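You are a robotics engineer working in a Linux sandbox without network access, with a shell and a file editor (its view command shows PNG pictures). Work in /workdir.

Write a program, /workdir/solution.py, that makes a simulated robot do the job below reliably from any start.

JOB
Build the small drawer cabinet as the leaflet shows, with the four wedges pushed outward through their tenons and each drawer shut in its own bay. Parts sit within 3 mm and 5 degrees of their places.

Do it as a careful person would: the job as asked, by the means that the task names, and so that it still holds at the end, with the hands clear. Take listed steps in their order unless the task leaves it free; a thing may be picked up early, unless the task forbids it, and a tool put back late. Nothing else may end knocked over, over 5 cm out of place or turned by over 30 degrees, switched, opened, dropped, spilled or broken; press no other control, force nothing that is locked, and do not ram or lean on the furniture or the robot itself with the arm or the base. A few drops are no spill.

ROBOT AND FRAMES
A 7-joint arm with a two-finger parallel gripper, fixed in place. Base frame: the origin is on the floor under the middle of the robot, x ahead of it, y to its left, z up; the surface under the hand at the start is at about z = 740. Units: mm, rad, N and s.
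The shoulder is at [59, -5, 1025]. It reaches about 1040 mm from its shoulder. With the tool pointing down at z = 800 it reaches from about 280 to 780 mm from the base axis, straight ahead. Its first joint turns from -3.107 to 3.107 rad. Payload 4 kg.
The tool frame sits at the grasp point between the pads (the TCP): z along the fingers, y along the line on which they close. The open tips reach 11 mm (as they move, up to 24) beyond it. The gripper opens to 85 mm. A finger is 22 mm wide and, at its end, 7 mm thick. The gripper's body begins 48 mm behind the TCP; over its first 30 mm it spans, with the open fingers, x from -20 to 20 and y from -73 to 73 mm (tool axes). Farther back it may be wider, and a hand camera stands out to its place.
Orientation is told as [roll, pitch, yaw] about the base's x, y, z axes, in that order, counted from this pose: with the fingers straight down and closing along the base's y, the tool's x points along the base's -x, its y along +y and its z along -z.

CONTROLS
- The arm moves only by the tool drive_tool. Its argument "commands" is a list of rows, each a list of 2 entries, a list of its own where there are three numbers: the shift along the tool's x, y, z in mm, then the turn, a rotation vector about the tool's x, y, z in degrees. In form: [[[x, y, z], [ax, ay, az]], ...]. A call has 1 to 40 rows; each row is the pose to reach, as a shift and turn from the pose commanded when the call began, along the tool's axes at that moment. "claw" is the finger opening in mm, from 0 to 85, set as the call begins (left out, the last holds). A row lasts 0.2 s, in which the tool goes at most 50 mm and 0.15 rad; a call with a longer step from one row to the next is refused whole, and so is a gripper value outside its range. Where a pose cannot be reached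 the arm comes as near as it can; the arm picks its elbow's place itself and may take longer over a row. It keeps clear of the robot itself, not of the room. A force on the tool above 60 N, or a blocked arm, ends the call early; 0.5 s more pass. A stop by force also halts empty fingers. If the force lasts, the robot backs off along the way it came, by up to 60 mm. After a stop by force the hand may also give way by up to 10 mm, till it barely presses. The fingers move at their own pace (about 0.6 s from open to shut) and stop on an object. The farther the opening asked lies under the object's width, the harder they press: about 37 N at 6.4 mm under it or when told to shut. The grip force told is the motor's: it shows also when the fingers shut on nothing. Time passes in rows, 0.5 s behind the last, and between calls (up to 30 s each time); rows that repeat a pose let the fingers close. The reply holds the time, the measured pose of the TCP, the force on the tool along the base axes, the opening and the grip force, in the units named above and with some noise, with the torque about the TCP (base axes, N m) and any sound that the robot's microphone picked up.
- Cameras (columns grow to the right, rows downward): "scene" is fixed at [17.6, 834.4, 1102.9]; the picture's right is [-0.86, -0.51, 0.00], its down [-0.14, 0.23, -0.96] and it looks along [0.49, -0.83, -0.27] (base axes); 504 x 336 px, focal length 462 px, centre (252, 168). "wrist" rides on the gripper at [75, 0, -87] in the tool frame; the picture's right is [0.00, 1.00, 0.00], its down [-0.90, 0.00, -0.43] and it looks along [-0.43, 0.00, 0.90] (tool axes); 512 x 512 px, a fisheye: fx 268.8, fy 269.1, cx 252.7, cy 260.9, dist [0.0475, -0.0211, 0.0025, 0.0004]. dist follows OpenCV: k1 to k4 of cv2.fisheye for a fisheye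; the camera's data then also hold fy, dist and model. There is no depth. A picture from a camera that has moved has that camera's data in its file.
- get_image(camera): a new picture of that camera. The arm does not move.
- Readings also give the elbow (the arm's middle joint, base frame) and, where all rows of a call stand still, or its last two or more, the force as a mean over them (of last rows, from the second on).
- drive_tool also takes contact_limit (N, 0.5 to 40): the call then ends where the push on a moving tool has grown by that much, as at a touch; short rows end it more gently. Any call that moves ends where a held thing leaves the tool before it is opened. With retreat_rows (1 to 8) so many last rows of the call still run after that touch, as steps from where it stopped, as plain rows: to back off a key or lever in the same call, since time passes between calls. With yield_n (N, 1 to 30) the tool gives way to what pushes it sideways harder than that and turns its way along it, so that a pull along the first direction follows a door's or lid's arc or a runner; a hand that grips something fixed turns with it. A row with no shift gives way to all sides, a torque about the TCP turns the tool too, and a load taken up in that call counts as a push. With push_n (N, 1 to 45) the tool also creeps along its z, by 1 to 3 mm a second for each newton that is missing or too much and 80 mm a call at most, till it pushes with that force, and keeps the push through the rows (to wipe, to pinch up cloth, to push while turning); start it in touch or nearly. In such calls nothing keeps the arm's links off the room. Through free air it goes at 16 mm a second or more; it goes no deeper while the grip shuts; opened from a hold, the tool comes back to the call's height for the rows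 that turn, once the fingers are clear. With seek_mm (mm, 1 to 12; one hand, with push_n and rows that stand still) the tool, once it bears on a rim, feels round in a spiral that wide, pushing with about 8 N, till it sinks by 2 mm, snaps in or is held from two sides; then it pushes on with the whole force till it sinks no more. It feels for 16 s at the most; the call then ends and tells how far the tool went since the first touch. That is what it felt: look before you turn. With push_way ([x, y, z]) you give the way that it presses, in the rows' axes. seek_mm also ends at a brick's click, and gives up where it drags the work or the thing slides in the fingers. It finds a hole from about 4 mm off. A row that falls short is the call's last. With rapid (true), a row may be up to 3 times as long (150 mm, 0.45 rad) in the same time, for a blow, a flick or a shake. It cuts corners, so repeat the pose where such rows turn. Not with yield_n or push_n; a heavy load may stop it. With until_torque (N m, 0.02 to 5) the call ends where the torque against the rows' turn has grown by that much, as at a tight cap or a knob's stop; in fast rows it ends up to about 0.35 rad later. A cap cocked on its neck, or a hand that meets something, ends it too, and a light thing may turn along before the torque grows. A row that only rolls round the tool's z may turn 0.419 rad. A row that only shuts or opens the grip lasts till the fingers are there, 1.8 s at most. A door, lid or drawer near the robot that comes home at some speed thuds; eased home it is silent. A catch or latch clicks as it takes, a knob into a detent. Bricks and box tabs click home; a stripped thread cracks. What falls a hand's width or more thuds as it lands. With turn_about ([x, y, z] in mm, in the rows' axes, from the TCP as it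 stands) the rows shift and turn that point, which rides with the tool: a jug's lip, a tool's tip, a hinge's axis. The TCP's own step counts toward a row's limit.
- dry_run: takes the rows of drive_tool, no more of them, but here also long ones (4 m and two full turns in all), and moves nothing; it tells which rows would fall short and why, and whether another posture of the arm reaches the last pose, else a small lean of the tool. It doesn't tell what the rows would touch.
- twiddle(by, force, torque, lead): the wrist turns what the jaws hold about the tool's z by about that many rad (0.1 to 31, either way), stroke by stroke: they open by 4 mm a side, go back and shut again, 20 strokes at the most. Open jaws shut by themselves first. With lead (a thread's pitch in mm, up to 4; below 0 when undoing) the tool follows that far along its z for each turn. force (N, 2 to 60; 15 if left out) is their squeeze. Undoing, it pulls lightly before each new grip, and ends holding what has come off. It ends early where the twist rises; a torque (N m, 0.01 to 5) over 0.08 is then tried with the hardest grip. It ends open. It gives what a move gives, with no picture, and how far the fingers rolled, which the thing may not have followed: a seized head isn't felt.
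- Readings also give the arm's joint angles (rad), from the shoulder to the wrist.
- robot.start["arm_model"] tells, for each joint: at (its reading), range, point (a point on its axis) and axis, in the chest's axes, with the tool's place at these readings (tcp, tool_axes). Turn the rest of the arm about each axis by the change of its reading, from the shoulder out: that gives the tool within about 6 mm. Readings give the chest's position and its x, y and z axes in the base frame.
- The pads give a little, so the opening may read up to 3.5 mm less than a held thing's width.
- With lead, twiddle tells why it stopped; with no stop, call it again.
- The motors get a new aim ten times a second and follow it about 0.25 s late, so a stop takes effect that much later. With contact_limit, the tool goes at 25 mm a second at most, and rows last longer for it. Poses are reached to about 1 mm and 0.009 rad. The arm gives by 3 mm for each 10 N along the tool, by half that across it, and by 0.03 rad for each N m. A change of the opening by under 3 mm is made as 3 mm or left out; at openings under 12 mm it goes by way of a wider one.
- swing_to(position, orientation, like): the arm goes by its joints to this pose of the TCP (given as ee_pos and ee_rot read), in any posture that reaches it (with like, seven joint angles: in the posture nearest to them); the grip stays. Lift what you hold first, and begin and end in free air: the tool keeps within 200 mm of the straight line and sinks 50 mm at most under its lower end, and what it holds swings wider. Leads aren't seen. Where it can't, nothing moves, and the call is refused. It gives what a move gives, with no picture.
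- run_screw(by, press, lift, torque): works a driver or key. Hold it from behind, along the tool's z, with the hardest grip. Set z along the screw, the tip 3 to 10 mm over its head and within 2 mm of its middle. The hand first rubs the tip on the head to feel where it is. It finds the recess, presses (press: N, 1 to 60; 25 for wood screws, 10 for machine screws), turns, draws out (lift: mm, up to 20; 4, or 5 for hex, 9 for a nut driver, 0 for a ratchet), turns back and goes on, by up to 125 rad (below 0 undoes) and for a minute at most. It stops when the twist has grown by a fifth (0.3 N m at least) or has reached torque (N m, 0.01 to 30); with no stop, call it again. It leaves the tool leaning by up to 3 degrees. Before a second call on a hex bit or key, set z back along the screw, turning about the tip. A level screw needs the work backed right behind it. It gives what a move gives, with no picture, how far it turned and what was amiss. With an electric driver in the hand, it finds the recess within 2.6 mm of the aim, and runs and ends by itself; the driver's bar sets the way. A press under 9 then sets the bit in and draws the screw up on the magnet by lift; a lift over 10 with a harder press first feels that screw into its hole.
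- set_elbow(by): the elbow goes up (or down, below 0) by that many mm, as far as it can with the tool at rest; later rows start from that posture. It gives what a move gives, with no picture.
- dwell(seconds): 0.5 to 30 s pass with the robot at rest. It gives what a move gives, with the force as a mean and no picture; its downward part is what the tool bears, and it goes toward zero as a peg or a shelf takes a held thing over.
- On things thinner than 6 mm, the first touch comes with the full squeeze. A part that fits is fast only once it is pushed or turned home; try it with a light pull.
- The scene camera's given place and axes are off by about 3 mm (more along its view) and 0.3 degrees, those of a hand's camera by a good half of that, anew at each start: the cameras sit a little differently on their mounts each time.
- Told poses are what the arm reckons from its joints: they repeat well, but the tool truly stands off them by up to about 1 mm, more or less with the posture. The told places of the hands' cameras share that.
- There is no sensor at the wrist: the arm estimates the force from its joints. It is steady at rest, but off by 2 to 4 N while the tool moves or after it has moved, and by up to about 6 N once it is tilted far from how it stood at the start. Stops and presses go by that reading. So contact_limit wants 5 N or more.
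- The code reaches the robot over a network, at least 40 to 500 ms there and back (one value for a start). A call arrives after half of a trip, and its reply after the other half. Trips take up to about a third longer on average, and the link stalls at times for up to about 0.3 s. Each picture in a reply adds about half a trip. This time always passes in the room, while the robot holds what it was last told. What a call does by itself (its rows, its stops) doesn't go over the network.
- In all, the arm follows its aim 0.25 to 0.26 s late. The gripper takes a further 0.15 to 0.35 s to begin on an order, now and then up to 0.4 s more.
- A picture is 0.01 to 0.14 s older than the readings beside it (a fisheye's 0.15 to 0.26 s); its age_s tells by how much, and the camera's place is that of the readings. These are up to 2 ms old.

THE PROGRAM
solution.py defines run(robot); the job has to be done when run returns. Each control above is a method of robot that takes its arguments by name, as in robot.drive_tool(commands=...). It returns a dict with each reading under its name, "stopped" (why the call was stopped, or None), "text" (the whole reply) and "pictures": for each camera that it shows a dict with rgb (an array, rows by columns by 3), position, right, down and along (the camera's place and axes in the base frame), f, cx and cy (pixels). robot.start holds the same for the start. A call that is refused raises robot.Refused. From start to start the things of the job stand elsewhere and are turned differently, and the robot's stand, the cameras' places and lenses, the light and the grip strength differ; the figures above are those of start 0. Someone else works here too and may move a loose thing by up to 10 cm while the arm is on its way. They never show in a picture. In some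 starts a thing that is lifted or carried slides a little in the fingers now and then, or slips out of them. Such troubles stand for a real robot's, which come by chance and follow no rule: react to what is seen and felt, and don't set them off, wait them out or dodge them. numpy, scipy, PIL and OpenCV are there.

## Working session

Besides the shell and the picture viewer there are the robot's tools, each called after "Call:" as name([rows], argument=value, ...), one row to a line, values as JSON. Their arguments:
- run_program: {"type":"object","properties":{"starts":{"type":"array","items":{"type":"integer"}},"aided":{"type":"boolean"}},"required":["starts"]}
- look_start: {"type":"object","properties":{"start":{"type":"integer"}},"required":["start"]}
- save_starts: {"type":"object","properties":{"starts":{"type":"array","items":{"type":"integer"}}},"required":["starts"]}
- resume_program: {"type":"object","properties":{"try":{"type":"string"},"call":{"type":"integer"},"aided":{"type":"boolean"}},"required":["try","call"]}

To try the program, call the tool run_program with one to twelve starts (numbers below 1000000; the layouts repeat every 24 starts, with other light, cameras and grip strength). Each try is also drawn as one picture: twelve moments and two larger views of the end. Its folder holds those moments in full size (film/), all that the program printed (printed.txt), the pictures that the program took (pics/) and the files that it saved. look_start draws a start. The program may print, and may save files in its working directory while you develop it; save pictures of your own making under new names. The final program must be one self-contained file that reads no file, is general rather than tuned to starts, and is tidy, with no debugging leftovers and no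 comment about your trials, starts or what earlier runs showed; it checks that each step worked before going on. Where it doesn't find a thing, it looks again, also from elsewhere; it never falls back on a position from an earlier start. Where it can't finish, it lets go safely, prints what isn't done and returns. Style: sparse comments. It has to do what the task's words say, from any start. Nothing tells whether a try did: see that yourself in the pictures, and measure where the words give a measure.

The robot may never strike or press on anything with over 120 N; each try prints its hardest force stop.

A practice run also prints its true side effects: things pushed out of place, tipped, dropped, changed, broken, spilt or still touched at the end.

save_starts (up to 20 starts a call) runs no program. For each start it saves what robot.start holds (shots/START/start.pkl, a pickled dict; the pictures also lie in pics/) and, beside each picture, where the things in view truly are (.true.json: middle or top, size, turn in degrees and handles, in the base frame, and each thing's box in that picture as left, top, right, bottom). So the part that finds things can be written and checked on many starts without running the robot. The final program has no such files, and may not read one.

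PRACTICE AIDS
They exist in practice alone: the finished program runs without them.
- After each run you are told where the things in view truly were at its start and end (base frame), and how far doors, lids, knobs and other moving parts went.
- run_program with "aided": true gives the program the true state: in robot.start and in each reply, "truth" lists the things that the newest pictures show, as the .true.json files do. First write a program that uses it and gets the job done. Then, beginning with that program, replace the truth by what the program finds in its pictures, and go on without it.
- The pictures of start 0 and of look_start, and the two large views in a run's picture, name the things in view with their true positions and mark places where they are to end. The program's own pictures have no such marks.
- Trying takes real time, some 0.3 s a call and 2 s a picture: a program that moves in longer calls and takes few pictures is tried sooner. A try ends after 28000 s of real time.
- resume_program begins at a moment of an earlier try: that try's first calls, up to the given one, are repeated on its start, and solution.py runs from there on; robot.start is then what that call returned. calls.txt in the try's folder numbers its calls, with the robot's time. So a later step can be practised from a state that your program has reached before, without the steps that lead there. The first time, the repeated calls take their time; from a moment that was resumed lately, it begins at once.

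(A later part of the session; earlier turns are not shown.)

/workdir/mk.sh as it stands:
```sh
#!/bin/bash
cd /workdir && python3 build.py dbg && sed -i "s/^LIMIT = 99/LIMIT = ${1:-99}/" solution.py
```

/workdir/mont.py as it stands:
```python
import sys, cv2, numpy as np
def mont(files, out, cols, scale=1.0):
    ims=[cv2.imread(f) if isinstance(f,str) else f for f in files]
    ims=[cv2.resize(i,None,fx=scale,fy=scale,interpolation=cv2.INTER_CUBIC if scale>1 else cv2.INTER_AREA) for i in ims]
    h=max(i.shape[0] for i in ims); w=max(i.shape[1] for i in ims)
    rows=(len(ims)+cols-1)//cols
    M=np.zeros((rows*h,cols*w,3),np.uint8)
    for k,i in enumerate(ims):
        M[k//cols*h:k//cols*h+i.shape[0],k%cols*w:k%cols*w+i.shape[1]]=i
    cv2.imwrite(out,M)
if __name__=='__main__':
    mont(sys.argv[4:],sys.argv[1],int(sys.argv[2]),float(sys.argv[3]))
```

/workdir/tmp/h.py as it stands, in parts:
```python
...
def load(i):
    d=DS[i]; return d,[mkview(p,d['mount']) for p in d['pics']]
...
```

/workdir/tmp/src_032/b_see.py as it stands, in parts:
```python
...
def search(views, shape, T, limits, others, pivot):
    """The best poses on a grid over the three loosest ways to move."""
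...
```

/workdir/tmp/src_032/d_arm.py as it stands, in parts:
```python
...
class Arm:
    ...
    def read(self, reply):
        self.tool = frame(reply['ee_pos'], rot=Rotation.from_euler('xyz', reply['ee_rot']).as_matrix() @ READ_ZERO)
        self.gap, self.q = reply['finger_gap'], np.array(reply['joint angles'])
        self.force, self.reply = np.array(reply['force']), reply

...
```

```bash
cd /workdir && cat src/f_hand.py
```

```text
# ---------------------------------------------------------------- looking and handling

class Worker:
    """Moves about, keeps the layout up to date, and takes and sets down things."""

    def __init__(self, robot):
        self.arm = Arm(robot)
        self.chain, self.layout = self.arm.chain, Layout(self.arm.chain)
        self.finder = self.held = self.grip = self.gripped = self.hold = self.feet = None
        self.droop = 0.0

    def planner(self, opening=None):
        gaps = {round(min(self.arm.gap, 85))} | ({round(opening)} if opening is not None else set())
        body = [gripper_balls(gap) for gap in gaps]
        if not self.held:
            lost = [(T, box) for t in self.layout.things if t.lost for T in self.slots(t) for box in SHAPES[t.kind].boxes]
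            return Planner(self.chain, self.layout.solids(extra=lost), np.vstack(body), 45)
        for droop in {0, self.droop / 2, self.droop}:
            body.append(moved_balls(self.hold @ frame(-droop * self.grip.up), self.held.shape.balls()))
        return Planner(self.chain, self.layout.solids(self.held), np.vstack(body), 32, self.layout.hazard)

    def reach(self, T, then=(), opening=None, easy=False):
        """Goes to a pose if there is a way. The fingers take their opening on the way if they have room for it."""
        arm = self.arm
        arm.raise_elbow()
        late = opening is not None and self.planner(opening).clearance(arm.aim) < min(3, self.planner().clearance(arm.aim))
        poses = self.planner(None if late else opening).route(arm.q, arm.aim, T, then, easy)
        if poses is None:
            return False
        arrived = arm.glide(poses, **({} if opening is None or late else {'claw': float(opening)}))
        if arm.reply['stopped']:
            raise Trouble('the arm was stopped on its way')
        if late and arrived:
            arm.claw(opening)
        arm.settle()
        return arrived

    def unwind(self, goal=None):
        """Takes the hand high up, and the arm back to its usual posture, from where a goal is easy to reach."""
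        def over(T, radius):
            azimuth, (heading, tilt) = np.clip(self.chain.polar(T[:3, 3])[1], -0.5, 0.9), tool_state(T)[3:]
            return tool_pose(*self.chain.place(radius, azimuth), 1190 if self.held else 1130, heading, tilt / 3)

        arm = self.arm
        for radius in (440, 520, 370):
            high, planner = over(arm.aim, radius), self.planner()
            poses = planner.route(arm.q, arm.aim, high) or planner.route(None, arm.aim, high)
            if poses and arm.glide(poses):
                usual = high if self.held else self.lookout(self.chain.polar(high[:3, 3])[1], radius, 1130, 0)
                with contextlib.suppress(arm.robot.Refused):
                    return arm.swing(usual if goal is None else over(goal, radius))

    def go(self, T, then=(), opening=None):
        if not self.reach(T, then, opening):
            note('no route', pose(T), self.arm.q)  # dbg
            self.unwind(T)
            if not self.reach(T, then, opening):
                self.layout.barred.append(T)
                raise Trouble('the arm finds no way')

    def lookout(self, azimuth, radius, height, tilt):
        return tool_pose(*self.chain.place(radius, azimuth), height, azimuth, np.radians(tilt))

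    def scan(self, xs, radius, height, tilt):
        """Pictures from above, in the directions of these places along the table."""
        views = []
        for x in xs:
            azimuth = min(1.25, self.chain.polar(apply(self.layout.room, (x, 0, 0)))[1])
            if self.reach(self.lookout(azimuth, radius, height, tilt), opening=0):
                views.append(self.arm.look())
        return views

    def outlooks(self, thing, distance, earlier, across, side):
        """Poses from where a thing shows well, the best first."""
        planner, cover = self.planner(), self.layout.cover(thing, self.held)
        points = apply(thing.T, grid(*np.linspace(thing.shape.lo + 3, thing.shape.hi - 3, 3).T))
        centre, azimuth, options = thing.centre, self.chain.polar(thing.centre)[1], []
        for turn, tilt, scale in itertools.product(range(-150, 181, 30), (-20, 0, 20, 40, 58), (1, 1.3, 1.7)):
            T = tool_pose(0, 0, 0, azimuth + np.radians(turn), np.radians(tilt))
            T = shifted(T, centre - apply(T, (75 - 0.11 * distance * scale, 0, distance * scale - 87)))
            if self.chain.slack(T) < 8 or planner.clearance(T, 20) < 20:
                continue
            eye = (T @ self.arm.hand_eye)[:3, 3]
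            shift, angle = apart(self.arm.aim, T)
            held = [(T @ self.hold, box) for box in self.held.shape.boxes] if self.held else []
            price = shift / 500 + angle / 150 + abs(turn) / 300 + abs(tilt) / 70 + 2 * scale + self.chain.strain(T)
            price += 6 * Boxes(cover + held).hide(eye, points).mean()
            price += sum(2.5 * np.exp(-(apart(view.tool, T)[1] / 60) ** 2) for view in earlier)
            if across is not None:
                price += 5 * max(0, 0.55 - abs(unit(eye - centre) @ across))
            if side is not None:
                price += 4 * np.arccos(unit(eye - centre) @ unit(side))
            options.append((price, T))
        return [T for _, T in sorted(options, key=lambda option: option[0])]

    def watch(self, thing, distance, earlier=(), across=None, side=None):
        """A picture of a thing from near by, taken otherwise than the earlier ones."""
        for count in (5, 15):
            poses = self.outlooks(thing, distance, earlier, across, side)[:count]
            for easy, T in itertools.product((True, False), poses):
                if self.reach(T, opening=None if self.held or self.arm.gap < 32 else 0, easy=easy):
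                    view = self.arm.look()
                    if self.held:
                        self.held.T = view.tool @ self.hold
                    return view
            note('no view')  # dbg
            if poses:
                self.unwind()
        raise Unseen(f'no view of the {thing.kind}')

    def calibrate(self):
        arm = self.arm
        arm.move(shifted(arm.aim, Z * max(0, 1090 - arm.aim[2, 3])), claw=85.0)
        arm.swing(self.lookout(np.radians(30), 400, 1120, 10))
        for azimuth in (50, 10, 70, None):
            if arm.calibrate(arm.look()):
                return
            if azimuth is None:
                raise Failure('the fingers do not show in the hand camera')
            self.go(self.lookout(np.radians(azimuth), 490, 1120, 12))

    def find_rack(self):
        arm, views = self.arm, []
        for azimuth in (30, 62, 5, 72, -25):
            self.go(self.lookout(np.radians(azimuth), 490, 1120, 12), opening=0)
            views.append(arm.look())
            self.finder = Finder(views)
            found = views[1:] and self.finder.find(views, 'kit', (frame((0, 0, TABLE)), (-400, 1000, -800, 1000)), [], 8)
            if found:
                return views, frame((*found[0].T[:2, 3], TABLE), yaw_of(found[0].T))
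        raise Trouble('the rack is nowhere to be seen')

    def collect(self, views, kinds):
        """Adds the things of these kinds that the views show, and returns the kinds that are still missing."""
        layout, missing = self.layout, []
        for kind in dict.fromkeys(kinds):
            need = kinds.count(kind)
            fits = self.finder.find(views, kind, (layout.room, (-280, 860, -240, 400)), layout.cover(), 2 * need + 1)
            layout.things += [Thing(kind, fit.T) for fit in fits[:need]]
            missing += [kind] * (need - len(fits))
        return missing

    def sweeps(self):
        """Pictures of the whole table, from one side after another."""
        views = []
        for xs, *stance in (((-120, 120, 330, 520), 660, 1050, 22), ((600, 350, 100, -150), 430, 1060, 5),
                            ((-200, 0, 220, 420, 640), 610, 1000, 45), ((680, 430, 200, -50), 590, 1010, 0)):
            views = views[-5:] + self.scan(xs, *stance)
            yield views

    def hunt(self, views, kinds):
        for views in itertools.chain([views], self.sweeps()):
            kinds = self.collect(views, kinds)
            if not kinds:
                return
        raise Trouble('not found: ' + ', '.join(kinds))

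    def survey(self):
        layout = self.layout
        views, room = self.find_rack()
        layout.furnish(room)
        layout.things = [Thing(kind, room @ T, racked=True) for kind, T in RACKED]
        layout.walls.append((room, (320, 860, 150, 470, 0, 270)))
        views += self.scan((-100, 130, 360, 600), 590, 1090, 14)
        self.hunt(views, ['plinth'])
        plinth = layout.cabinet = layout.things[-1]
        if not self.confirm(plinth):
            raise Trouble('the plinth does not show clearly')
        note('height', plinth.T[2, 3])  # dbg
        if abs(plinth.T[2, 3] - TABLE) < 2.5:
            plinth.T = level(plinth.T, room)
        self.finder.depth_doubt = 0.0
        layout.furnish(Fit(views, SHAPES['kit'], level(room, plinth.T), spread(5, 5, 0, 0, 0, 1), plinth.boxes()).T)
        layout.things = [Thing(kind, layout.room @ T, racked=True) for kind, T in RACKED] + [plinth]
        self.hunt(views, ['top', 'shelf', 'shelf', *DRAWERS, *['wedge'] * 4])
        layout.furniture += self.finder.leaflet(views, layout.room, layout.cover())
        for thing in layout.things:
            thing.unsure = thing.kind == 'wedge'
        for thing in layout.things:  # dbg
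            note(thing.kind, pose(inv(layout.room) @ thing.T), versus(thing))  # dbg

    def follow(self, thing, views, reach=6.0):
        """Measures a thing that should be about where it was. Tells whether it is."""
        size = np.linalg.norm((thing.shape.hi - thing.shape.lo)[:2])
        limits = sliding(thing.T, reach, self.finder.depth_doubt, min(8.0, 110 * reach / size))
        if thing.racked:
            limits = spread(2.5 * reach if thing.kind == 'back' else 2.5, 2.5, 0.3, 0.7, 0.7, 1.5)
        fit = Fit(views, thing.shape, thing.T, limits, self.layout.cover(thing), (0, 0, 0) if thing.racked else None)
        note('follow', thing.kind, round(fit.score, 2), fit.count, pose(inv(thing.T) @ fit.T), versus(thing, fit.T))  # dbg
        merit = fit.score + (0.12 * self.finder.marked(views, 'wedge', fit.T, []) if thing.kind == 'wedge' else 0)
        if merit > (0.33 if thing.racked or self.layout.fallen(thing) else 0.45) and fit.count > 20:
            thing.T = fit.T
            return True
        return False

    def refind(self, thing, view):
        """Looks round the place where a loose thing was."""
        area = frame((*thing.T[:2, 3], self.layout.room[2, 3])), (-220, 220, -220, 220)
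        fits = self.finder.find([view], thing.kind, area, self.layout.cover(thing))
        if fits:
            note('moved', thing.kind, pose(inv(thing.T) @ fits[0].T))  # dbg
            thing.T = fits[0].T
        return bool(fits)

    def review(self, view, *without):
        """Follows the loose things that a picture shows well."""
        for thing in self.layout.things:
            if thing.racked or thing in without or thing.shape is not SHAPES[thing.kind] or self.layout.fallen(thing):
                continue
            points = apply(thing.T, grid(*np.linspace(thing.shape.lo, thing.shape.hi, 4).T[:2], [thing.shape.hi[2] / 2]))
            if (np.linalg.norm(thing.centre - view.eye) < 330
                    and view.sees(points, Boxes(self.layout.cover(thing))).mean() > 0.9):
                thing.unsure = not self.follow(thing, [view], 4.0)
                if thing.unsure:
                    self.refind(thing, view)

    def confirm(self, thing):
        """Looks at an upright thing from near by. Tells whether its place and its front are sure."""
        views = []
        for _ in range(3):
            across = {'wedge': thing.T[:3, 0], 'plinth': thing.T[:3, 1]}.get(thing.kind)
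            view = self.watch(thing, max(150, 0.8 * thing.shape.size), views, across)
            views.append(view)
            if not self.follow(thing, [view]):
                if not thing.racked and (self.refind(thing, view) or self.refind(thing, self.watch(thing, 330, views))):
                    views = []
                elif len(views) > 1:
                    return False
                continue
            self.review(view, thing)
            if thing.kind not in MARKS and thing.kind != 'wedge':
                return True
            fit = self.finder.prove(views, thing.kind, thing.T, self.layout.cover(thing), 4.0)
            note('inspect', thing.kind, round(fit.score, 2), round(fit.lead, 2), versus(thing, fit.T))  # dbg
            if fit.merit > 0.47 and fit.lead > 0.07:
                thing.T = fit.T
                return True
        return False

    def inspect(self, thing):
        """Makes sure where a thing lies, and looks for it if it is not where it was."""
        if not thing.lost and not self.layout.fallen(thing) and not self.confirm(thing):
            note('TROUBLE (gone)', thing.kind)  # dbg
            thing.lost = True
        if thing.lost and not self.seek(thing):
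            raise Failure(f'the {thing.kind} is nowhere to be seen')
        thing.unsure = thing.lost = False

    def update(self):
        """Looks at the things that are in doubt."""
        for _ in self.layout.things:
            for thing in sorted((t for t in self.layout.things if t.unsure or t.lost), key=lambda t: not t.lost)[:1]:
                thing.unsure = False
                with contextlib.suppress(Unseen):
                    self.inspect(thing)

    def slots(self, thing):
        """The free places in the rack that a part fits in."""
        poses = [self.layout.room @ T for kind, T in RACKED if kind == thing.kind]
        return [T for T in poses if all(apart(T, other.T)[0] > 9 for other in self.layout.things if other is not thing)]

    def peer(self, thing, distance, reach, **how):
        """Looks for a part round where it is thought to be, from places side by side."""
        layout, views = self.layout, [self.watch(thing, distance, **how)]
        middle, planner = self.arm.aim, self.planner()
        for angle in np.radians([20, 110, 200, 290]):
            step = views[0].camera[:3, :2] @ (np.cos(angle), np.sin(angle)) * distance / 5
            poses = [shifted(middle, offset) for offset in (step, step + 30 * Z, step / 2, step + 60 * Z)]
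            if any(planner.clearance(T) > 20 and self.reach(T, easy=True) for T in poses):
                views.append(self.arm.look())
        if len(views) < 3:
            raise Unseen(f'no room to look at the {thing.kind}')
        dump(self, thing, views, reach)  # dbg
        return Sighting(self.finder, views, thing.kind, thing.centre, reach, layout.cover(thing), layout.solids(thing),
                        self.slots(thing))

    def examine(self, thing, first):
        """Looks from the side too at a part that a sighting seems to show. Tells whether it is there."""
        shape, sightings, pool = SHAPES[thing.kind], [first], first.likeliest()
        note('sighted', thing.kind, len(first.cloud), [(round(float(f.merit), 2), round(lean_of(f.T))) for f in pool], pool and (pose(pool[0].T).round(), versus(thing, pool[0].T)))  # dbg
        if not pool or pool[0].merit < 0.52:
            return False
        thing.T, thing.shape = pool[0].T, shape
        for _ in range(2):
            across = unit(np.cross(thing.T[:3, np.argmax(shape.hi - shape.lo)] + 0.01 * X, Z))
            with contextlib.suppress(Unseen):
                sightings.append(self.peer(thing, max(190, shape.size), shape.size / 2 + 40, across=across,
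                                           earlier=[sighting.views[0] for sighting in sightings[1:]]))
                pool += sightings[-1].likeliest([fit.T for fit in pool[:3]])
            checks = max(([sighting.check(fit) for sighting in sightings] for fit in pool),
                         key=lambda fits: sum(fit.merit for fit in fits))
            best, second = sorted(checks + checks[:1] * (len(checks) < 2), key=lambda fit: -fit.merit)[:2]
            note('examine', [round(float(f.merit), 2) for f in checks], best.bonus, pose(best.T).round(), versus(thing, best.T))  # dbg
            thing.T = best.T
            if second.merit > 0.75 and thing.kind != 'wedge':
                break
        reach = 25 if thing.kind == 'back' else 8
        thing.racked = lean_of(best.T) < 4 and any(apart(best.T, slot)[0] < reach for slot in first.slots)
        return best.merit > 0.7 and second.merit > 0.55

    def seek(self, thing):
        """Looks for a part that may lie anyhow, first where it was last and then all over the table."""
        room, was = self.layout.room, thing.T
        haze = Shape((-130, 130, -130, 130, 0, max(60, 0.8 * thing.shape.hi[2])))
        last = np.r_[thing.centre[:2], room[2, 3]]
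        places = sorted(apply(room, grid(span(-160, 740, 225), (-110, 90, 290), [0])), key=lambda p: np.linalg.norm(p - last))
        looks = [(place, Z) for place in (last, *places)]
        looks[5:5] = [(last, room[:3, :3] @ side) for side in ((0, -1, 1), (0, 1, 1.5))]
        try:
            for place, side in looks:
                thing.T, thing.shape, thing.racked = frame(place), haze, False
                with contextlib.suppress(Unseen):
                    if self.examine(thing, self.peer(thing, 260, 230, side=side)):
                        was = thing.T
                        return True
        finally:
            thing.T, thing.shape = was, SHAPES[thing.kind]
        return False

    def take(self, thing, grip, squared=False):
        """Grips a thing. With squared, the fingers stand as if it were level."""
        def poses():
            T = level(thing.T, thing.T) if squared else thing.T
            return T, hand_at(T, grip, grip.away), T @ grip.T

        arm, (planned, above, G) = self.arm, poses()
        self.go(above, [G], grip.opening)
        view = arm.look()
        there = self.follow(thing, [view], 4.0)
        if not there or apart(planned, thing.T)[0] > 5:
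            thing.lost = not there and self.layout.fallen(thing)
            raise Trouble(f'the {thing.kind} has moved')
        self.review(view, thing)
        if any(other.unsure for other in self.layout.things):
            raise Trouble('something has been moved')
        T, above, G = poses()
        if self.layout.pick_price(T, grip, self.layout.solids(thing), -0.5) == np.inf:
            raise Trouble(f'something is in the way of the {thing.kind}')
        if arm.drive([above] + line(above, G, 5) + [G], contact_limit=12.0):
            reached = arm.tool
            arm.claw(0)
            note('gripped', thing.kind, 'gap', arm.gap, 'off', pose(inv(G) @ reached), 'F', arm.force)  # dbg
            if abs(arm.gap - grip.width) < 3:
                self.held, self.grip, self.droop = thing, grip, 0.0
                if not squared:
                    thing.origin = thing.T
                self.hold = self.gripped = shifted(inv(grip.T), (inv(reached) @ G)[:3, 3] * (1, 0, 1))
                self.feet = self.see_feet(arm.look()) if thing.kind == 'back' else {}
                return
        arm.claw(grip.opening)
        arm.move(above)
        thing.lost = True
        raise Trouble(f'the {thing.kind} could not be gripped')

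    def lift(self):
        arm = self.arm
        heights = (60, 40) if self.held.racked else (36,)
        height = next((h for h in heights if self.chain.slack(shifted(arm.aim, Z * h)) > 10), 25)
        low, high = shifted(arm.aim, Z * 20), shifted(arm.aim, Z * height)
        arm.glide(line(arm.aim, low, 7) + line(low, high, 15))
        self.check_grip()
        if self.held.kind == 'back' and self.see_held(arm.look()) < 0.3:
            self.droop = 15.0
            raise Trouble('the back has slid in the fingers')

    def gripping(self):
        return self.held is not None and abs(self.arm.gap - self.grip.width) < 3

    def check_grip(self):
        if not self.gripping():
            raise Trouble(f'the {self.held.kind} has slipped out')

    def see_feet(self, view):
        """For each lower corner of the held back that shows: how much of an edge there is, by offset."""
        cover = self.layout.cover(self.held) + gripper_boxes(view.tool, view.gap)
        found = [Edges(view.of_hand(), foot, view.tool @ self.gripped, cover, 16) for foot in FEET]
        return {k: gaussian_filter1d(e.peaks()[0].mean(0), 1.5) for k, e in enumerate(found) if e.count > 3}

    def has_slid(self, view):
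        """Whether a corner of the held back shows elsewhere than when it was gripped."""
        feet = self.see_feet(view)
        for k in feet.keys() & self.feet.keys():
            offsets = np.linspace(-16, 16, len(feet[k]))
            alike = np.correlate(feet[k], self.feet[k] * np.exp(-0.5 * (offsets / 6) ** 2), 'same')
            note('foot', k, offsets[alike.argmax()], (alike[np.abs(offsets) <= 1].max() * 100).round(1), (alike.max() * 100).round(1), offsets[self.feet[k].argmax()], self.feet[k].max().round(2), offsets[feet[k].argmax()], feet[k].max().round(2))  # dbg
            if alike[np.abs(offsets) <= 1].max() < 0.25 * alike.max():
                return True
        return False

    def see_held(self, view, reach=9.0):
        """Measures how the held thing lies in the fingers, which leave it free only in the plane of the pads."""
        self.check_grip()
        thing, closing = self.held, np.abs(self.grip.T[:3, 1]).round()
        T, pivot = view.tool @ self.gripped, inv(self.gripped)[:3, 3]
        cover = self.layout.cover(thing) + gripper_boxes(view.tool, view.gap)

        def fitted(shifts, turn, coarse):
            limits = spread(*np.where(closing, 0.6, shifts), *np.where(closing, turn, 0.25))
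            return Fit([view.of_hand()], thing.shape, T, limits, cover, pivot, coarse)

        edge_on = thing.kind in EDGE_ON and self.grip.width < 10
        if edge_on or thing.kind == 'wedge':
            fit, wide = fitted((1.2, 1.2, 0), 0, False), fitted((0, reach, 0), 0, thing.kind == 'wedge')
        else:
            fit, wide = fitted(1.2, 0.8, False), fitted(reach, 9, True)
        note('held', thing.kind, round(fit.score, 2), round(wide.score, 2), fit.count, pose(inv(T) @ fit.T), pose(inv(T) @ wide.T), versus(thing, fit.T), 'nominal', versus(thing, T))  # dbg
        if not edge_on and wide.score > fit.score + 0.05:
            fit, self.gripped = wide, inv(view.tool) @ wide.T
        thing.T = fit.T if fit.score > 0.25 else T
        self.hold = inv(view.tool) @ thing.T
        return fit.score

    def let_go(self, way):
        arm, thing = self.arm, self.held
        thing.T, self.held = arm.tool @ self.hold, None
        arm.claw(release_opening(self.grip))
        arm.glide(line(arm.aim, shifted(arm.aim, way * 0.3), 8) + line(shifted(arm.aim, way * 0.3), shifted(arm.aim, way), 20))

    def set_down(self, T):
        """Sets the held thing down, unless it meets something on the way there. Tells whether it did."""
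        arm, thing, rolled = self.arm, self.held, self.grip.up[2] < 0.5
        height = (80 if thing.kind == 'back' else 45) + self.droop
        self.go(shifted(T, Z * height) @ inv(self.hold), [T @ inv(self.hold)])
        self.check_grip()
        view = arm.look()
        if not rolled:
            self.see_held(view)
        thing.T = view.tool @ self.hold
        self.review(view, thing)
        high, low = arm.aim, shifted(T, -Z * 0.7) @ inv(self.hold)
        arm.move(shifted(low, Z * (height - 20)), 15)
        arm.drive(line(arm.aim, low, 4) + [low], contact_limit=12.0)
        self.check_grip()
        early = (arm.tool - low)[2, 3] > (8 if thing.kind in EDGE_ON else 5) + self.droop
        if early and apart(T, thing.origin)[0] > 1:
            note('TROUBLE (early)', arm.tool[2, 3] - low[2, 3])  # dbg
            arm.move(high, 12)
            for other in self.layout.crowd(moved_balls(T, thing.shape.balls()), 110, thing, self.layout.cabinet):
                other.unsure = True
            return False
        over = Z * (apply(T, thing.shape.corners)[:, 2].max() + 40 - low[2, 3])
        self.let_go(over if rolled else (hand_at(T, self.grip, self.grip.away) - T @ self.grip.T)[:3, 3])
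        thing.T, thing.lost = T, rolled or early or self.droop > 0
        return True

    def drag(self, thing, T, way):
        """Presses the fingertips on a thing and draws it along."""
        arm = self.arm
        self.go(shifted(T, 30 * Z), [T, shifted(T, way)], 0)
        arm.move(shifted(T, 5 * Z), 8)
        rows = [arm.aim] * 7 + line(arm.aim, shifted(arm.aim, way), 5)
        arm.drive(rows + rows[-1:], push_n=7.0, push_way=(-arm.aim[2, :3]).tolist())
        note('dragged', thing.kind, way, pose(inv(shifted(T, way)) @ arm.tool), arm.force, arm.reply['text'][:300])  # dbg
        arm.move(shifted(arm.aim, 35 * Z), 12)
        arm.aim, thing.T, thing.lost = arm.tool, shifted(thing.T, way), True

    def carry(self, thing, grip, T):
        self.take(thing, grip)
        self.lift()
        if not self.set_down(T):
            self.set_down(thing.origin)
            raise Trouble(f'something lies where the {thing.kind} was to go')
        thing.racked = False
```

```bash
cd /workdir && for r in runs/032_* runs/030_* runs/02[789]_*; do awk -v r=$r '/== top/{f=1; print r, $0} f&&/(ready|pushed|MISS|SLID|TROUBLE|cabinet [0-9]|held top)/{l[n++]=$0} /seated top/{if(f){f=0; c=0; for(i=0;i<n;i++){ if(l[i]~/MISS|SLID|TROUBLE/) print "    " substr(l[i],1,80)}; n=0}}' $r/notes.txt 2>/dev/null; done | cut -c1-140
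```

```text
runs/032_start10 [221 465] == top [939.04  39.77 774.01   0.73   0.96] 80 180
runs/032_start11 [238 487] == top [929.56 100.27 775.1    0.83   0.79] 80 0
runs/032_start12 [243 545] == top [772.06 169.8  782.51  -0.84   0.26] 28 0
runs/032_start12 [321 693] == top [771.91 170.   782.51  -0.84   0.26] 28 0
runs/032_start12 [399 840] == top [771.58 169.46 782.51  -0.84   0.26] 28 0
runs/032_start12 [480 996] == top [772.2  169.26 782.51  -0.84   0.26] 28 0
runs/032_start12 [560 1146] == top [771.3  169.19 782.51  -0.84   0.26] 28 0
runs/032_start12 [641 1299] == top [771.2  170.23 782.51  -0.84   0.26] 28 0
runs/032_start12 [720 1444] == top [770.61 169.66 782.51  -0.83   0.26] 28 0
runs/032_start12 [801 1595] == top [770.   168.72 782.51  -0.83   0.26] 28 0
runs/032_start13 [250 546] == top [797.66 191.61 782.72  -0.81   0.52] 28 0
runs/032_start14 [257 538] == top [877.95 123.21 781.1   -0.73   0.79] 28 0
runs/032_start17 [242 581] == top [818.94 214.15 781.1   -0.66   0.79] 28 0
runs/032_start19 [223 585] == top [891.28 167.01 775.1    0.81   0.79] 80 0
runs/032_start2 [288 639] == top [849.67 134.07 781.1   -0.79   0.79] 28 0
runs/032_start21 [246 529] == top [950.1  103.89 774.01   0.78   0.96] 80 0
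runs/032_start23 [261 572] == top [937.43 131.69 772.89   0.91   1.08] 80 0
runs/030_start2 [312 749] == top [849.65 134.32 781.1   -0.79   0.79] 28 0
runs/030_start3 [338 846] == top [907.54  85.29 781.1   -0.66   0.79] 28 0
runs/030_start3 [372 952] == top [907.98  85.76 781.03  -0.66   0.79] 28 180
    [347 866] TROUBLE the arm was stopped on its way ['build', 'put_in', 'go', 'reac
runs/030_start6 [249 566] == top [886.05 124.1  775.59   0.78   0.61] 80 0
runs/030_start6 [284 662] == top [885.12 124.11 774.41   0.78   0.61] 80 180
runs/030_start6 [317 759] == top [878.84 126.58 774.51   0.79   0.61] 80 180
    [257 583] TROUBLE the arm was stopped on its way ['build', 'put_in', 'go', 'reac
    [290 675] TROUBLE the arm was stopped on its way ['build', 'put_in', 'go', 'reac
runs/030_start7 [457 1088] == top [650.37 245.65 780.5    2.21   0.  ] 28 0
runs/030_start8 [360 819] == top [881.1  166.86 775.59   0.48   0.61] 80 180
runs/030_start8 [395 907] == top [881.83 166.26 775.5    0.48   0.61] 80 0
    [368 833] TROUBLE the arm was stopped on its way ['build', 'put_in', 'go', 'reac
runs/030_start9 [406 888] == top [773.72 241.72 775.14   0.77   0.35] 80 0
runs/027_start6 [266 563] == top [885.91 124.14 775.59   0.78   0.61] 80 0
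runs/027_start6 [308 669] == top [884.68 124.1  774.31   0.78   0.61] 80 180
    [271 573] TROUBLE the top has slipped out ['build', 'lift', 'check_grip']
runs/027_start8 [382 724] == top [881.03 166.54 775.59   0.49   0.61] 80 180
```

```bash
cd /workdir && cat > rel.py <<'E'
import re,sys,glob,numpy as np,pickle
from collections import defaultdict
tab=defaultdict(list)
for r in sys.argv[1:]:
    L=open(r+'/notes.txt').read().splitlines(); h=c=None; yaw=0; grip=''
    log=pickle.load(open(r+'/log.pkl','rb'))
    yaws=[t['yaw'] for n,k,d in log[60:120] for t in d.get('truth',[]) if 'plinth' in t['name']]
    a=np.radians(yaws[-1]); R=np.array([[np.cos(a),np.sin(a)],[-np.sin(a),np.cos(a)]])
    for l in L:
        m=re.search(r'err \[([^\]]*)\]',l)
        w=l.split()
        if len(w)<4: continue
        if w[2]=='==': grip=w[-2]
        if w[2]=='held' and m: h=np.array(m.group(1).split(),float)
        if w[2]=='cabinet' and m and int(w[5])>=60: c=np.array(m.group(1).split(),float); cnt=w[3]+'/'+w[5]
        if w[2]=='ready' and h is not None and c is not None:
            name=l.split('ready ')[1].split(' [')[0]
            d=R@(c-h)[:2]
            tab[name.split()[-1]].append((r[-2:].strip('t'),d[0],d[1],grip,cnt))
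for k,v in tab.items():
    a=np.array([x[1:3] for x in v]); print(k,len(v),'rms',np.sqrt((a**2).mean(0)).round(2),'max',np.abs(a).max(0).round(1))
    if k in ('top','back','shelf'): print('   ',' '.join(f'{x[0]}:{x[1]:.1f},{x[2]:.1f}'+(f'({x[3]},{x[4]})' if k=='top' else '') for x in v if not (k=='top' and x[0]=='12')))
E
./r rel.py runs/032_*
```

```text
side 20 rms [0.39 0.47] max [0.7 1.2]
back 10 rms [0.86 0.6 ] max [1.6 1.4]
    10:-1.6,1.4 11:0.7,0.1 12:-1.5,-0.7 13:-0.7,0.2 14:-0.7,0.2 17:-0.3,-0.9 19:-0.9,-0.1 2:-0.5,0.1 21:0.4,-0.6 23:0.0,0.0
divider 41 rms [0.54 1.24] max [1.6 2.9]
shelf 21 rms [0.59 0.83] max [1.4 1.5]
    10:0.3,0.8 10:-0.1,0.4 11:-0.5,-0.5 11:0.0,-0.2 12:0.4,0.5 12:1.4,-0.0 13:0.5,0.3 13:1.0,1.4 13:0.5,1.3 14:0.1,1.3 14:-0.6,0.5 17:-0.8,0.9 17:0.9,0.2 19:-0.0,1.0 19:0.5,1.1 2:-0.0,0.8 2:-0.8,1.5 21:0.1,0.1 21:0.9,-0.2 23:0.3,1.2 23:-0.1,0.2
top 65 rms [0.68 0.72] max [1.3 1.6]
    10:-0.1,1.6(80,0.67/302) 11:0.0,-0.4(80,0.66/362) 13:1.3,0.9(28,0.63/263) 14:0.5,1.1(28,0.67/264) 17:0.8,0.6(28,0.71/275) 19:0.7,0.4(80,0.63/354) 2:-0.3,0.2(28,0.63/248) 21:0.4,-0.8(80,0.58/313) 23:-1.0,0.9(80,0.63/267)
wedge 34 rms [0.73 0.85] max [2.  1.5]
drawer 24 rms [0.69 0.87] max [1.3 1.8]
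```

```bash
cd /workdir && cat src/b_see.py
```

```text
# ---------------------------------------------------------------- pictures

HAND_EYE = frame((75, 0, -86.9), rot=spin(-Y * np.arctan2(0.43, 0.9)) @ spin(Z * np.pi / 2))


def camera_pose(picture):
    axes = np.array([picture[k] for k in ('right', 'down', 'along')], float).T
    return frame(picture['position'], rot=Rotation.from_matrix(axes).as_matrix())


class View:
    """A picture of the hand camera. mount corrects the camera's told place."""

    def __init__(self, picture, hand_eye, gap, mount):
        self.lens = picture['f'], picture['fy'], picture['cx'] - 0.5, picture['cy'] - 0.5, np.asarray(picture['dist'])
        self.told = camera_pose(picture)
        self.tool, self.gap, self.mount = self.told @ inv(hand_eye), gap, mount
        self.rgb = np.asarray(picture['rgb'], np.float32)
        r, g, b = cv2.split(cv2.GaussianBlur(self.rgb, (0, 0), 0.6))
        self.tones = cv2.merge([(r + g + b) / 3, r - g, (r + g) / 2 - b])
        r, g, b = (np.log(cv2.GaussianBlur(c, (0, 0), 0.6) + 4) for c in (r, g, b))
        self.hues = cv2.merge([g, r - g, g - b])
        self.disc = np.zeros(self.rgb.shape[:2], np.uint8)
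        cv2.circle(self.disc, (round(self.lens[2]), round(self.lens[3])), 289, 1, -1)
        self.disc[:6], self.disc[-6:], self.disc[:, :6], self.disc[:, -6:] = 0, 0, 0, 0
        hand = np.array([apply(T, corners_of(box)) for T, box in gripper_boxes(self.tool, gap)])
        self.open = self.disc & cv2.erode(self.paint(np.ones_like(self.disc), hand), np.ones((7, 7), np.uint8))

    @property
    def camera(self):
        return self.told @ self.mount

    @property
    def eye(self):
        return self.camera[:3, 3]

    def project(self, points):
        fx, fy, cx, cy, k = self.lens
        c = apply(inv(self.camera), points)
        r = np.hypot(c[..., 0], c[..., 1]) + 1e-9
        t = np.minimum(np.arctan2(r, c[..., 2]), 1.5)
        t2 = t * t
        scale = t * (1 + t2 * (k[0] + t2 * (k[1] + t2 * (k[2] + t2 * k[3])))) / r
        return np.stack([cx + fx * scale * c[..., 0], cy + fy * scale * c[..., 1]], -1)

    def rays(self, uv):
        fx, fy, cx, cy, k = self.lens
        xy, angles = (uv - (cx, cy)) / (fx, fy), np.linspace(0, 1.5, 300)
        t = np.interp(np.linalg.norm(xy, axis=1), angles * np.polyval([*k[::-1], 1], angles ** 2), angles)[:, None]
        return np.c_[np.sin(t) * unit(xy), np.cos(t)] @ self.camera[:3, :3].T

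    def paint(self, mask, solids):
        """Clears the mask where the solids show, each given by eight corners."""
        solids = solids[(apply(inv(self.camera), solids)[..., 2] > 0).any(1)]
        for uv in self.project((solids[:, :, None] + solids[:, None]).reshape(-1, 64, 3) / 2):
            cv2.fillConvexPoly(mask, cv2.convexHull(uv.round().astype(np.int32)), 0)
        return mask

    def of_hand(self):
        """The same picture with the gripper not masked out, for what is held in front of it."""
        view = copy.copy(self)
        view.open = self.disc
        return view

    def beside(self, boxes):
        """The pixels that show none of the boxes."""
        solids = []
        for T, box in boxes:
            cuts = [span(lo - 1.5, hi + 1.5, 80) for lo, hi in np.reshape(box, (3, 2))]
            solids += [apply(T, grid(*piece)) for piece in itertools.product(*[zip(c, c[1:]) for c in cuts])]
        return self.paint(self.open.copy(), np.reshape(solids, (-1, 8, 3)))

    def sample(self, image, uv, smooth=True):
        flat = np.asarray(uv, np.float32).reshape(-1, 2)
        padded = np.vstack([flat, np.zeros((-len(flat) % 512, 2), np.float32)]).reshape(-1, 512, 2)
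        out = cv2.remap(image, padded, None, cv2.INTER_LINEAR if smooth else cv2.INTER_NEAREST)
        return out.reshape(-1, *image.shape[2:])[:len(flat)].reshape(*uv.shape[:-1], *image.shape[2:])

    def sees(self, points, solids):
        seen = self.sample(self.open, self.project(points), False) > 0
        seen[seen] = ~solids.hide(self.eye, points[seen])
        return seen


class Edges:
    """The edge strength across each visible edge sample of a shape, within reach pixels."""
    STEP = 0.5

    def __init__(self, view, shape, T, others, reach):
        self.view, s = view, shape.samples
        points = apply(T, s[:, :3])
        along, out, normal = (s[:, k:k + 3] @ T[:3, :3].T for k in (3, 6, 9))
        facing = (unit(view.eye - points) * normal).sum(1) > 0.06
        solids = Boxes([(T, b) for b in shape.boxes] + others)
        self.index = np.flatnonzero(facing)
        if len(self.index):
            self.index = self.index[view.sees(points[facing] + 0.1 * normal[facing], solids)]
        self.count = len(self.index)
        if not self.count:
            return
        self.points, along, out = points[self.index], along[self.index], out[self.index]
        self.uv = view.project(self.points)
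        lens = np.stack([view.project(self.points + 0.1 * e) - self.uv for e in np.eye(3)], -1) * 10
        tangent = unit(np.einsum('nij,nj->ni', lens, along))
        across = tangent[:, ::-1] * (1, -1)
        across *= np.sign(np.einsum('ni,nij,nj->n', across, lens, out))[:, None]
        self.across, self.pull = across, np.einsum('ni,nij->nj', across, lens)
        self.offsets = np.arange(-reach, reach + 0.01, self.STEP)
        wide = np.arange(-reach - 0.5, reach + 0.51, self.STEP)
        uv = self.uv[:, None] + wide[:, None] * across[:, None]
        tones = sum(view.sample(view.tones, uv + k * tangent[:, None]) for k in (-1.3, 0, 1.3)) / 3
        fall = tones[:, :-2] - tones[:, 2:]
        pale = s[self.index, 12:13] > 0
        strength = np.where(pale, fall[..., 0] + 0.5 * fall[..., 2],
                            np.sqrt((fall ** 2) @ (1.0, 2.0, 1.5)))
        self.strength = np.maximum(strength, 0) * view.sample(view.open, uv[:, 1:-1], False)
        self.level = 1.5 + 0.04 * tones[:, 1:-1, 0]

    def peaks(self):
        """For each offset: how much it counts as an edge, and the exact offset of that edge."""
        g = self.strength
        left, right = np.roll(g, 1, 1), np.roll(g, -1, 1)
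        peak = (g >= left) & (g > right)
        peak[:, [0, -1]] = False
        exact = self.offsets + self.STEP * np.clip((right - left) / (2 * (2 * g - left - right) + 1e-6), -1, 1)
        nearby = cv2.dilate(g.astype(np.float32), np.ones((1, 11), np.uint8))
        return peak * g ** 2 / (g ** 2 + self.level ** 2) * g / (nearby + 1e-6), exact

    def match(self, width):
        """The offset to the likeliest edge of each sample, and its weight."""
        worth, exact = self.peaks()
        worth = worth * np.exp(-0.5 * (exact / width) ** 2)
        best, rows = worth.argmax(1), np.arange(self.count)
        return exact[rows, best], worth[rows, best]

    def jacobian(self, T, pivot):
        arm = self.points - apply(T, pivot)
        return np.hstack([self.pull @ T[:3, :3], np.cross(arm, self.pull) @ T[:3, :3]])


def spread(x=0.0, y=0.0, z=0.0, rx=0.0, ry=0.0, rz=0.0):
    """How far a pose may be off along and about its own axes, in mm and degrees."""
    return np.r_[x, y, z, np.radians([rx, ry, rz])]


def sliding(T, reach, rise, turn):
    """The spread of a thing that slides and turns on a level surface, whichever way up it lies."""
    return spread(*np.abs(np.array([(reach, reach, rise), (0, 0, turn)]) @ np.abs(T[:3, :3])).round(2).ravel())


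def edges_in(views, shape, T, others, reach):
    return [e for e in (Edges(v, shape, T, others, reach) for v in views) if e.count]


def search(views, shape, T, limits, others, pivot):
    """The best poses on a grid over the three loosest ways to move."""
    size = np.r_[1, 1, 1, np.full(3, shape.size / 2)]
    loose = np.argsort(-limits * size)[:3]
    found = edges_in(views, shape, T, others, 2)
    if not found:
        return []
    J = np.vstack([e.jacobian(T, pivot) for e in found])[:, loose]
    pixels = np.percentile(np.abs(J), 90, axis=0) * limits[loose]
    steps = grid(*[np.linspace(-1, 1, 2 * int(np.clip(np.ceil(p / 1.5), 1, 9)) + 1) for p in pixels])
    steps *= limits[loose]
    reach = int(np.clip(pixels.sum(), 4, 40))
    worth = np.vstack([e.peaks()[0] for e in edges_in(views, shape, T, others, reach)]).astype(np.float32)
    blur = max(2.0, pixels.max() / 5)
    worth = np.minimum(cv2.GaussianBlur(worth, (0, 1), blur) * blur * 2.5, 1)
    rows = np.arange(0, len(J), max(1, len(J) // 250))
    at = np.clip(np.rint((steps @ J[rows].T + reach) / Edges.STEP).astype(int), 0, worth.shape[1] - 1)
    score, poses = worth[rows, at].mean(1), []
    for _ in range(2):
        best = steps[score.argmax()]
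        step = np.zeros(6)
        step[loose] = best
        poses.append(nudged(T, step, pivot))
        score[np.sqrt((((steps - best) @ J[rows].T) ** 2).mean(1)) < 3] = -1
    return poses


class Fit:
    """A shape's pose, refined until its edges lie on those in the pictures."""

    def __init__(self, views, shape, T, limits, others=(), pivot=None, coarse=True):
        self.views, self.shape, self.others, self.limits = views, shape, list(others), limits
        self.pivot = shape.middle if pivot is None else np.array(pivot, float)
        self.prior = T
        starts = [T] + (search(views, shape, T, limits, self.others, self.pivot) if coarse else [])
        self.score, self.count, self.T, self.doubt = max((self.refine(s) for s in starts), key=lambda r: r[0])

    def refine(self, T):
        free = self.limits > 0
        stiff = 4 / self.limits[free] ** 2
        for width in (2.5, 1.8, 1.2, 0.9, 0.7):
            found = edges_in(self.views, self.shape, T, self.others, 6 if width > 1.5 else 4)
            if sum(e.count for e in found) < 8:
                return 0.0, 0, T, self.limits
            J = np.vstack([e.jacobian(T, self.pivot) for e in found])[:, free]
            offset, worth = np.hstack([e.match(width) for e in found])
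            back = inv(T) @ self.prior
            home = np.r_[apply(back, self.pivot) - self.pivot, Rotation.from_matrix(back[:3, :3]).as_rotvec()]
            normal = J.T @ (J * worth[:, None]) + np.diag(stiff)
            step = np.zeros(6)
            step[free] = np.linalg.solve(normal, J.T @ (offset * worth) + stiff * home[free])
            T = nudged(T, step, self.pivot)
        doubt = np.zeros(6)
        doubt[free] = np.sqrt(np.diag(np.linalg.inv(normal)))
        return worth.mean(), len(worth), T, doubt
```

```bash
cd /workdir && sed -n 1,96p dev.py | grep -n "^def \|^class " ; sed -n '/^def offline/,/^def /p' dev.py; sed -n '/^def mount_of/,/^def /p' dev.py; cat rs.sh; grep -n "def checkpoint" -A22 debug.py
```

```text
8:def oldview(f,gap,mount):
11:def draw(v,items,scale=2,crop=None,others=(),gain=1.0):
27:def pose(T): return np.r_[T[:3,3],np.degrees(Rotation.from_matrix(T[:3,:3]).as_euler('xyz'))]
28:def orth(view,o,u,v,ur,vr,S=6,tick=10,gain=1.0):
42:def truth_pose(t):
46:def truths(lists):
54:def survey(run):
57:def shape_of(k): return SHAPES[k]
58:def note(*a): print(*a)
59:def versus(*a): return ''
60:def runviews(run,mount=None):
70:def mount_of(run):
76:def P(*v): return frame(v[:3],rot=Rotation.from_euler('xyz',v[3:],degrees=True).as_matrix())
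77:def save(name,ims,cols=2):
81:def offline(run,stage):
86:def surveyed(run):
def offline(run,stage):
    """A Builder restored from a checkpoint, without a robot."""
    s=pickle.load(open(f'runs/{run}/state_{stage:02d}.pkl','rb'))
    class R: start=dict(s['start'],pictures={'wrist':s['wrist']})
    b=Builder(R); d=open('/workdir/debug.py').read(); g=dict(globals()); exec(d[d.index('def restore'):d.index('def resumed')],g); g['restore'](b,s); return b
def surveyed(run):
def mount_of(run):
    import re
    for l in open(f'runs/{run}/notes.txt'):
        if ' calibrated ' in l and 'first' not in l:
            v=np.array(re.findall(r'\[([^\]]*)\]',l)[1].split(),float); M=frame(v[:3],rot=Rotation.from_euler('xyz',v[3:],degrees=True).as_matrix())
    return M
def P(*v): return frame(v[:3],rot=Rotation.from_euler('xyz',v[3:],degrees=True).as_matrix())
#!/bin/bash
# rs.sh run stage [limit]: build a solution that resumes from a saved state
cd /workdir && ./mk.sh ${3:-99} && python3 - <<P
import base64
open('solution.py','a').write("import base64\nSTATE = pickle.loads(base64.b64decode(%r))\n" % base64.b64encode(open('runs/$1/state_%02d.pkl' % $2,'rb').read()))
P
grep "CHECKPOINT $2 " runs/$1/notes.txt
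69:def checkpoint(b):
70-    L = b.layout
71-    plain = {k: v for k, v in vars(b).items() if k not in ('arm', 'chain', 'layout', 'finder', 'held', 'hold', 'grip', 'gripped', 'feet', 'fitted', 'plan', 'view', 'seat')}
72-    plain['fitted'] = {k: (f.thing.kind, tuple(f.grip), f.turn) for k, f in b.fitted.items()}
73-    state = dict(wrist={k: v for k, v in REC.start['pictures']['wrist'].items() if k != 'rgb'}, start={k: v for k, v in REC.start.items() if k not in ('pictures', 'truth')} if STATE is None else STATE['start'], aim=b.arm.aim, mount=b.arm.mount, hand_eye=b.arm.hand_eye, finder=vars(b.finder),
74-                 room=L.room, walls=L.walls, furniture=L.furniture, things=[(t is L.cabinet, {k: v for k, v in vars(t).items() if k != 'shape'}) for t in L.things], plain=plain,
75-                 q=b.arm.q, gap=b.arm.gap, tool=b.arm.tool)
76-    calls = sum('refused' not in d for _, _, d in REC.log) - 1
77-    pickle.dump(state, open('state_%02d.pkl' % b.done, 'wb')); note('CHECKPOINT', b.done, 'calls', calls)
78-    return b.done >= LIMIT
79-def restore(b, s):
80-    b.arm.aim, b.arm.hand_eye, b.arm.q, b.arm.gap, b.arm.tool = s['aim'], s['hand_eye'], s['q'], s['gap'], s['tool']; b.arm.mount[:] = s['mount']
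81-    b.finder = Finder.__new__(Finder); vars(b.finder).update(s['finder']); vars(b).update(s['plain'])
82-    b.fitted = {k: Fitted(Thing(f[0], np.eye(4)), Grip(*f[1]), f[2]) for k, f in b.fitted.items()}
83-    L = b.layout; L.room, L.walls, L.furniture, L.things = s['room'], s['walls'], s['furniture'], []
84-    for is_cabinet, d in s['things']:
85-        t = Thing(d['kind'], d['T']); vars(t).update(d); L.things.append(t)
86-        if is_cabinet: L.cabinet, t.shape = t, STAGES[b.done]
87-def resumed(b):
88-    if STATE is None: return False
89-    restore(b, STATE); experiment(b); return True
90-BUILDER = None
91-DROP = {}
```

```bash
cd /workdir && sed -n '/^class Arm/,$p' src/d_arm.py
```

```text
class Arm:
    """The robot's controls, and the pose that it was last told to take (aim)."""

    def __init__(self, robot):
        self.robot, self.chain, self.mount = robot, Chain(robot.start), np.eye(4)
        self.read(robot.start)
        self.aim, self.raised = self.tool, None
        hand_eye = inv(self.tool) @ camera_pose(robot.start['pictures']['wrist'])
        self.hand_eye = HAND_EYE if np.less(apart(hand_eye, HAND_EYE), (2.5, 0.6)).all() else hand_eye

    def read(self, reply):
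        self.tool = frame(reply['ee_pos'], rot=Rotation.from_euler('xyz', reply['ee_rot']).as_matrix() @ READ_ZERO)
        self.gap, self.q = reply['finger_gap'], np.array(reply['joint angles'])
        self.force, self.reply = np.array(reply['force']), reply

    def drive(self, poses, **options):
        """Goes through the poses and tells whether it got to the last."""
        for first in range(0, len(poses), 40):
            start = self.aim
            rows = [inv(start) @ T for T in poses[first:first + 40]]
            commands = [[T[:3, 3].tolist(), Rotation.from_matrix(T[:3, :3]).as_rotvec(degrees=True).tolist()]
                        for T in rows]
            self.read(self.robot.drive_tool(commands=commands, **options))
            last = start @ rows[-1]
            self.aim = frame(last[:3, 3], rot=Rotation.from_matrix(last[:3, :3]).as_matrix())
            shift, turn = apart(self.aim, self.tool)
            if self.reply['stopped'] or shift > 7 or turn > 4:
                note('stop', self.reply['stopped'], 'off %.1f %.1f' % (shift, turn), self.force, self.q)  # dbg
                self.aim = self.halt([start] + poses[first:first + 40])
                return False
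        return True

    def halt(self, poses):
        """The aim after a stop: on the poses' line, as far along as the tool got."""
        way = [T for A, B in zip(poses, poses[1:]) for T in line(A, B, 0.3 if apart(A, self.tool)[0] < 12 else 50)]
        nearest = min(way, key=lambda T: np.linalg.norm((T - self.tool)[:3, 3]))
        return nearest if np.less(apart(nearest, self.tool), (2.5, 1.5)).all() else self.tool

    def settle(self):
        """In free air: draws the remembered aim towards the measured pose."""
        step = inv(self.aim) @ self.tool
        self.aim = nudged(self.aim, 0.25 * np.r_[step[:3, 3], Rotation.from_matrix(step[:3, :3]).as_rotvec()])

    def glide(self, poses, **options):
        """Like drive, but it sets off and comes to rest gently."""
        poses = [between(self.aim, poses[0], 0.35)] + poses
        return self.drive(poses[:-1] + [between(*poses[-2:], 0.7)] + poses[-1:] * 2, **options)

    def move(self, T, step=30.0, **options):
        return self.glide(line(self.aim, T, step), **options)

    def claw(self, opening):
        self.drive([self.aim], claw=float(opening))

    def raise_elbow(self):
        sag = self.chain.sag(self.q)
        if sag > 15 and self.reply is not self.raised:
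            before = self.q  # dbg
            self.read(self.robot.set_elbow(by=float(min(sag + 5, 400))))
            self.raised = self.reply
            note('elbow', round(sag), round(self.chain.sag(self.q)), before, self.q, pose(inv(self.aim) @ self.tool))  # dbg
            if apart(self.aim, self.tool)[0] > 2.5:
                self.aim = self.tool

    def swing(self, T):
        """Goes to a high pose with the elbow up."""
        azimuth = self.chain.polar(T[:3, 3])[1]
        like = [azimuth, 0.35, 0, 1.4, 0, 1.4, wrap(tool_state(T)[3] - azimuth)]
        angles = Rotation.from_matrix(T[:3, :3] @ READ_ZERO).as_euler('xyz')
        self.read(self.robot.swing_to(position=T[:3, 3].tolist(), orientation=angles.tolist(),
                                      like=list(map(float, like))))
        self.aim = T if apart(T, self.tool)[0] < 4 else self.tool

    def calibrate(self, view):
        """Corrects the camera's told place by where the open fingers show. Tells whether they do."""
        view, limits = view.of_hand(), spread(6, 6, 6, 0.3, 0.3, 0.3)
        fit = Fit([view], pads_shape(), view.tool, limits, (), self.hand_eye[:3, 3])
        fit = Fit([view], pads_shape(), fit.T, limits, (), self.hand_eye[:3, 3], False)
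        if fit.score > 0.7:
            self.mount[:] = inv(view.told) @ view.tool @ inv(fit.T) @ view.told
        note('calibrated', round(fit.score, 2), pose(self.mount))  # dbg
        return fit.score > 0.7

    def look(self):
        view = View(self.robot.get_image(camera='wrist')['pictures']['wrist'], self.hand_eye, self.gap, self.mount)
        self.tool = view.tool
        return view
```

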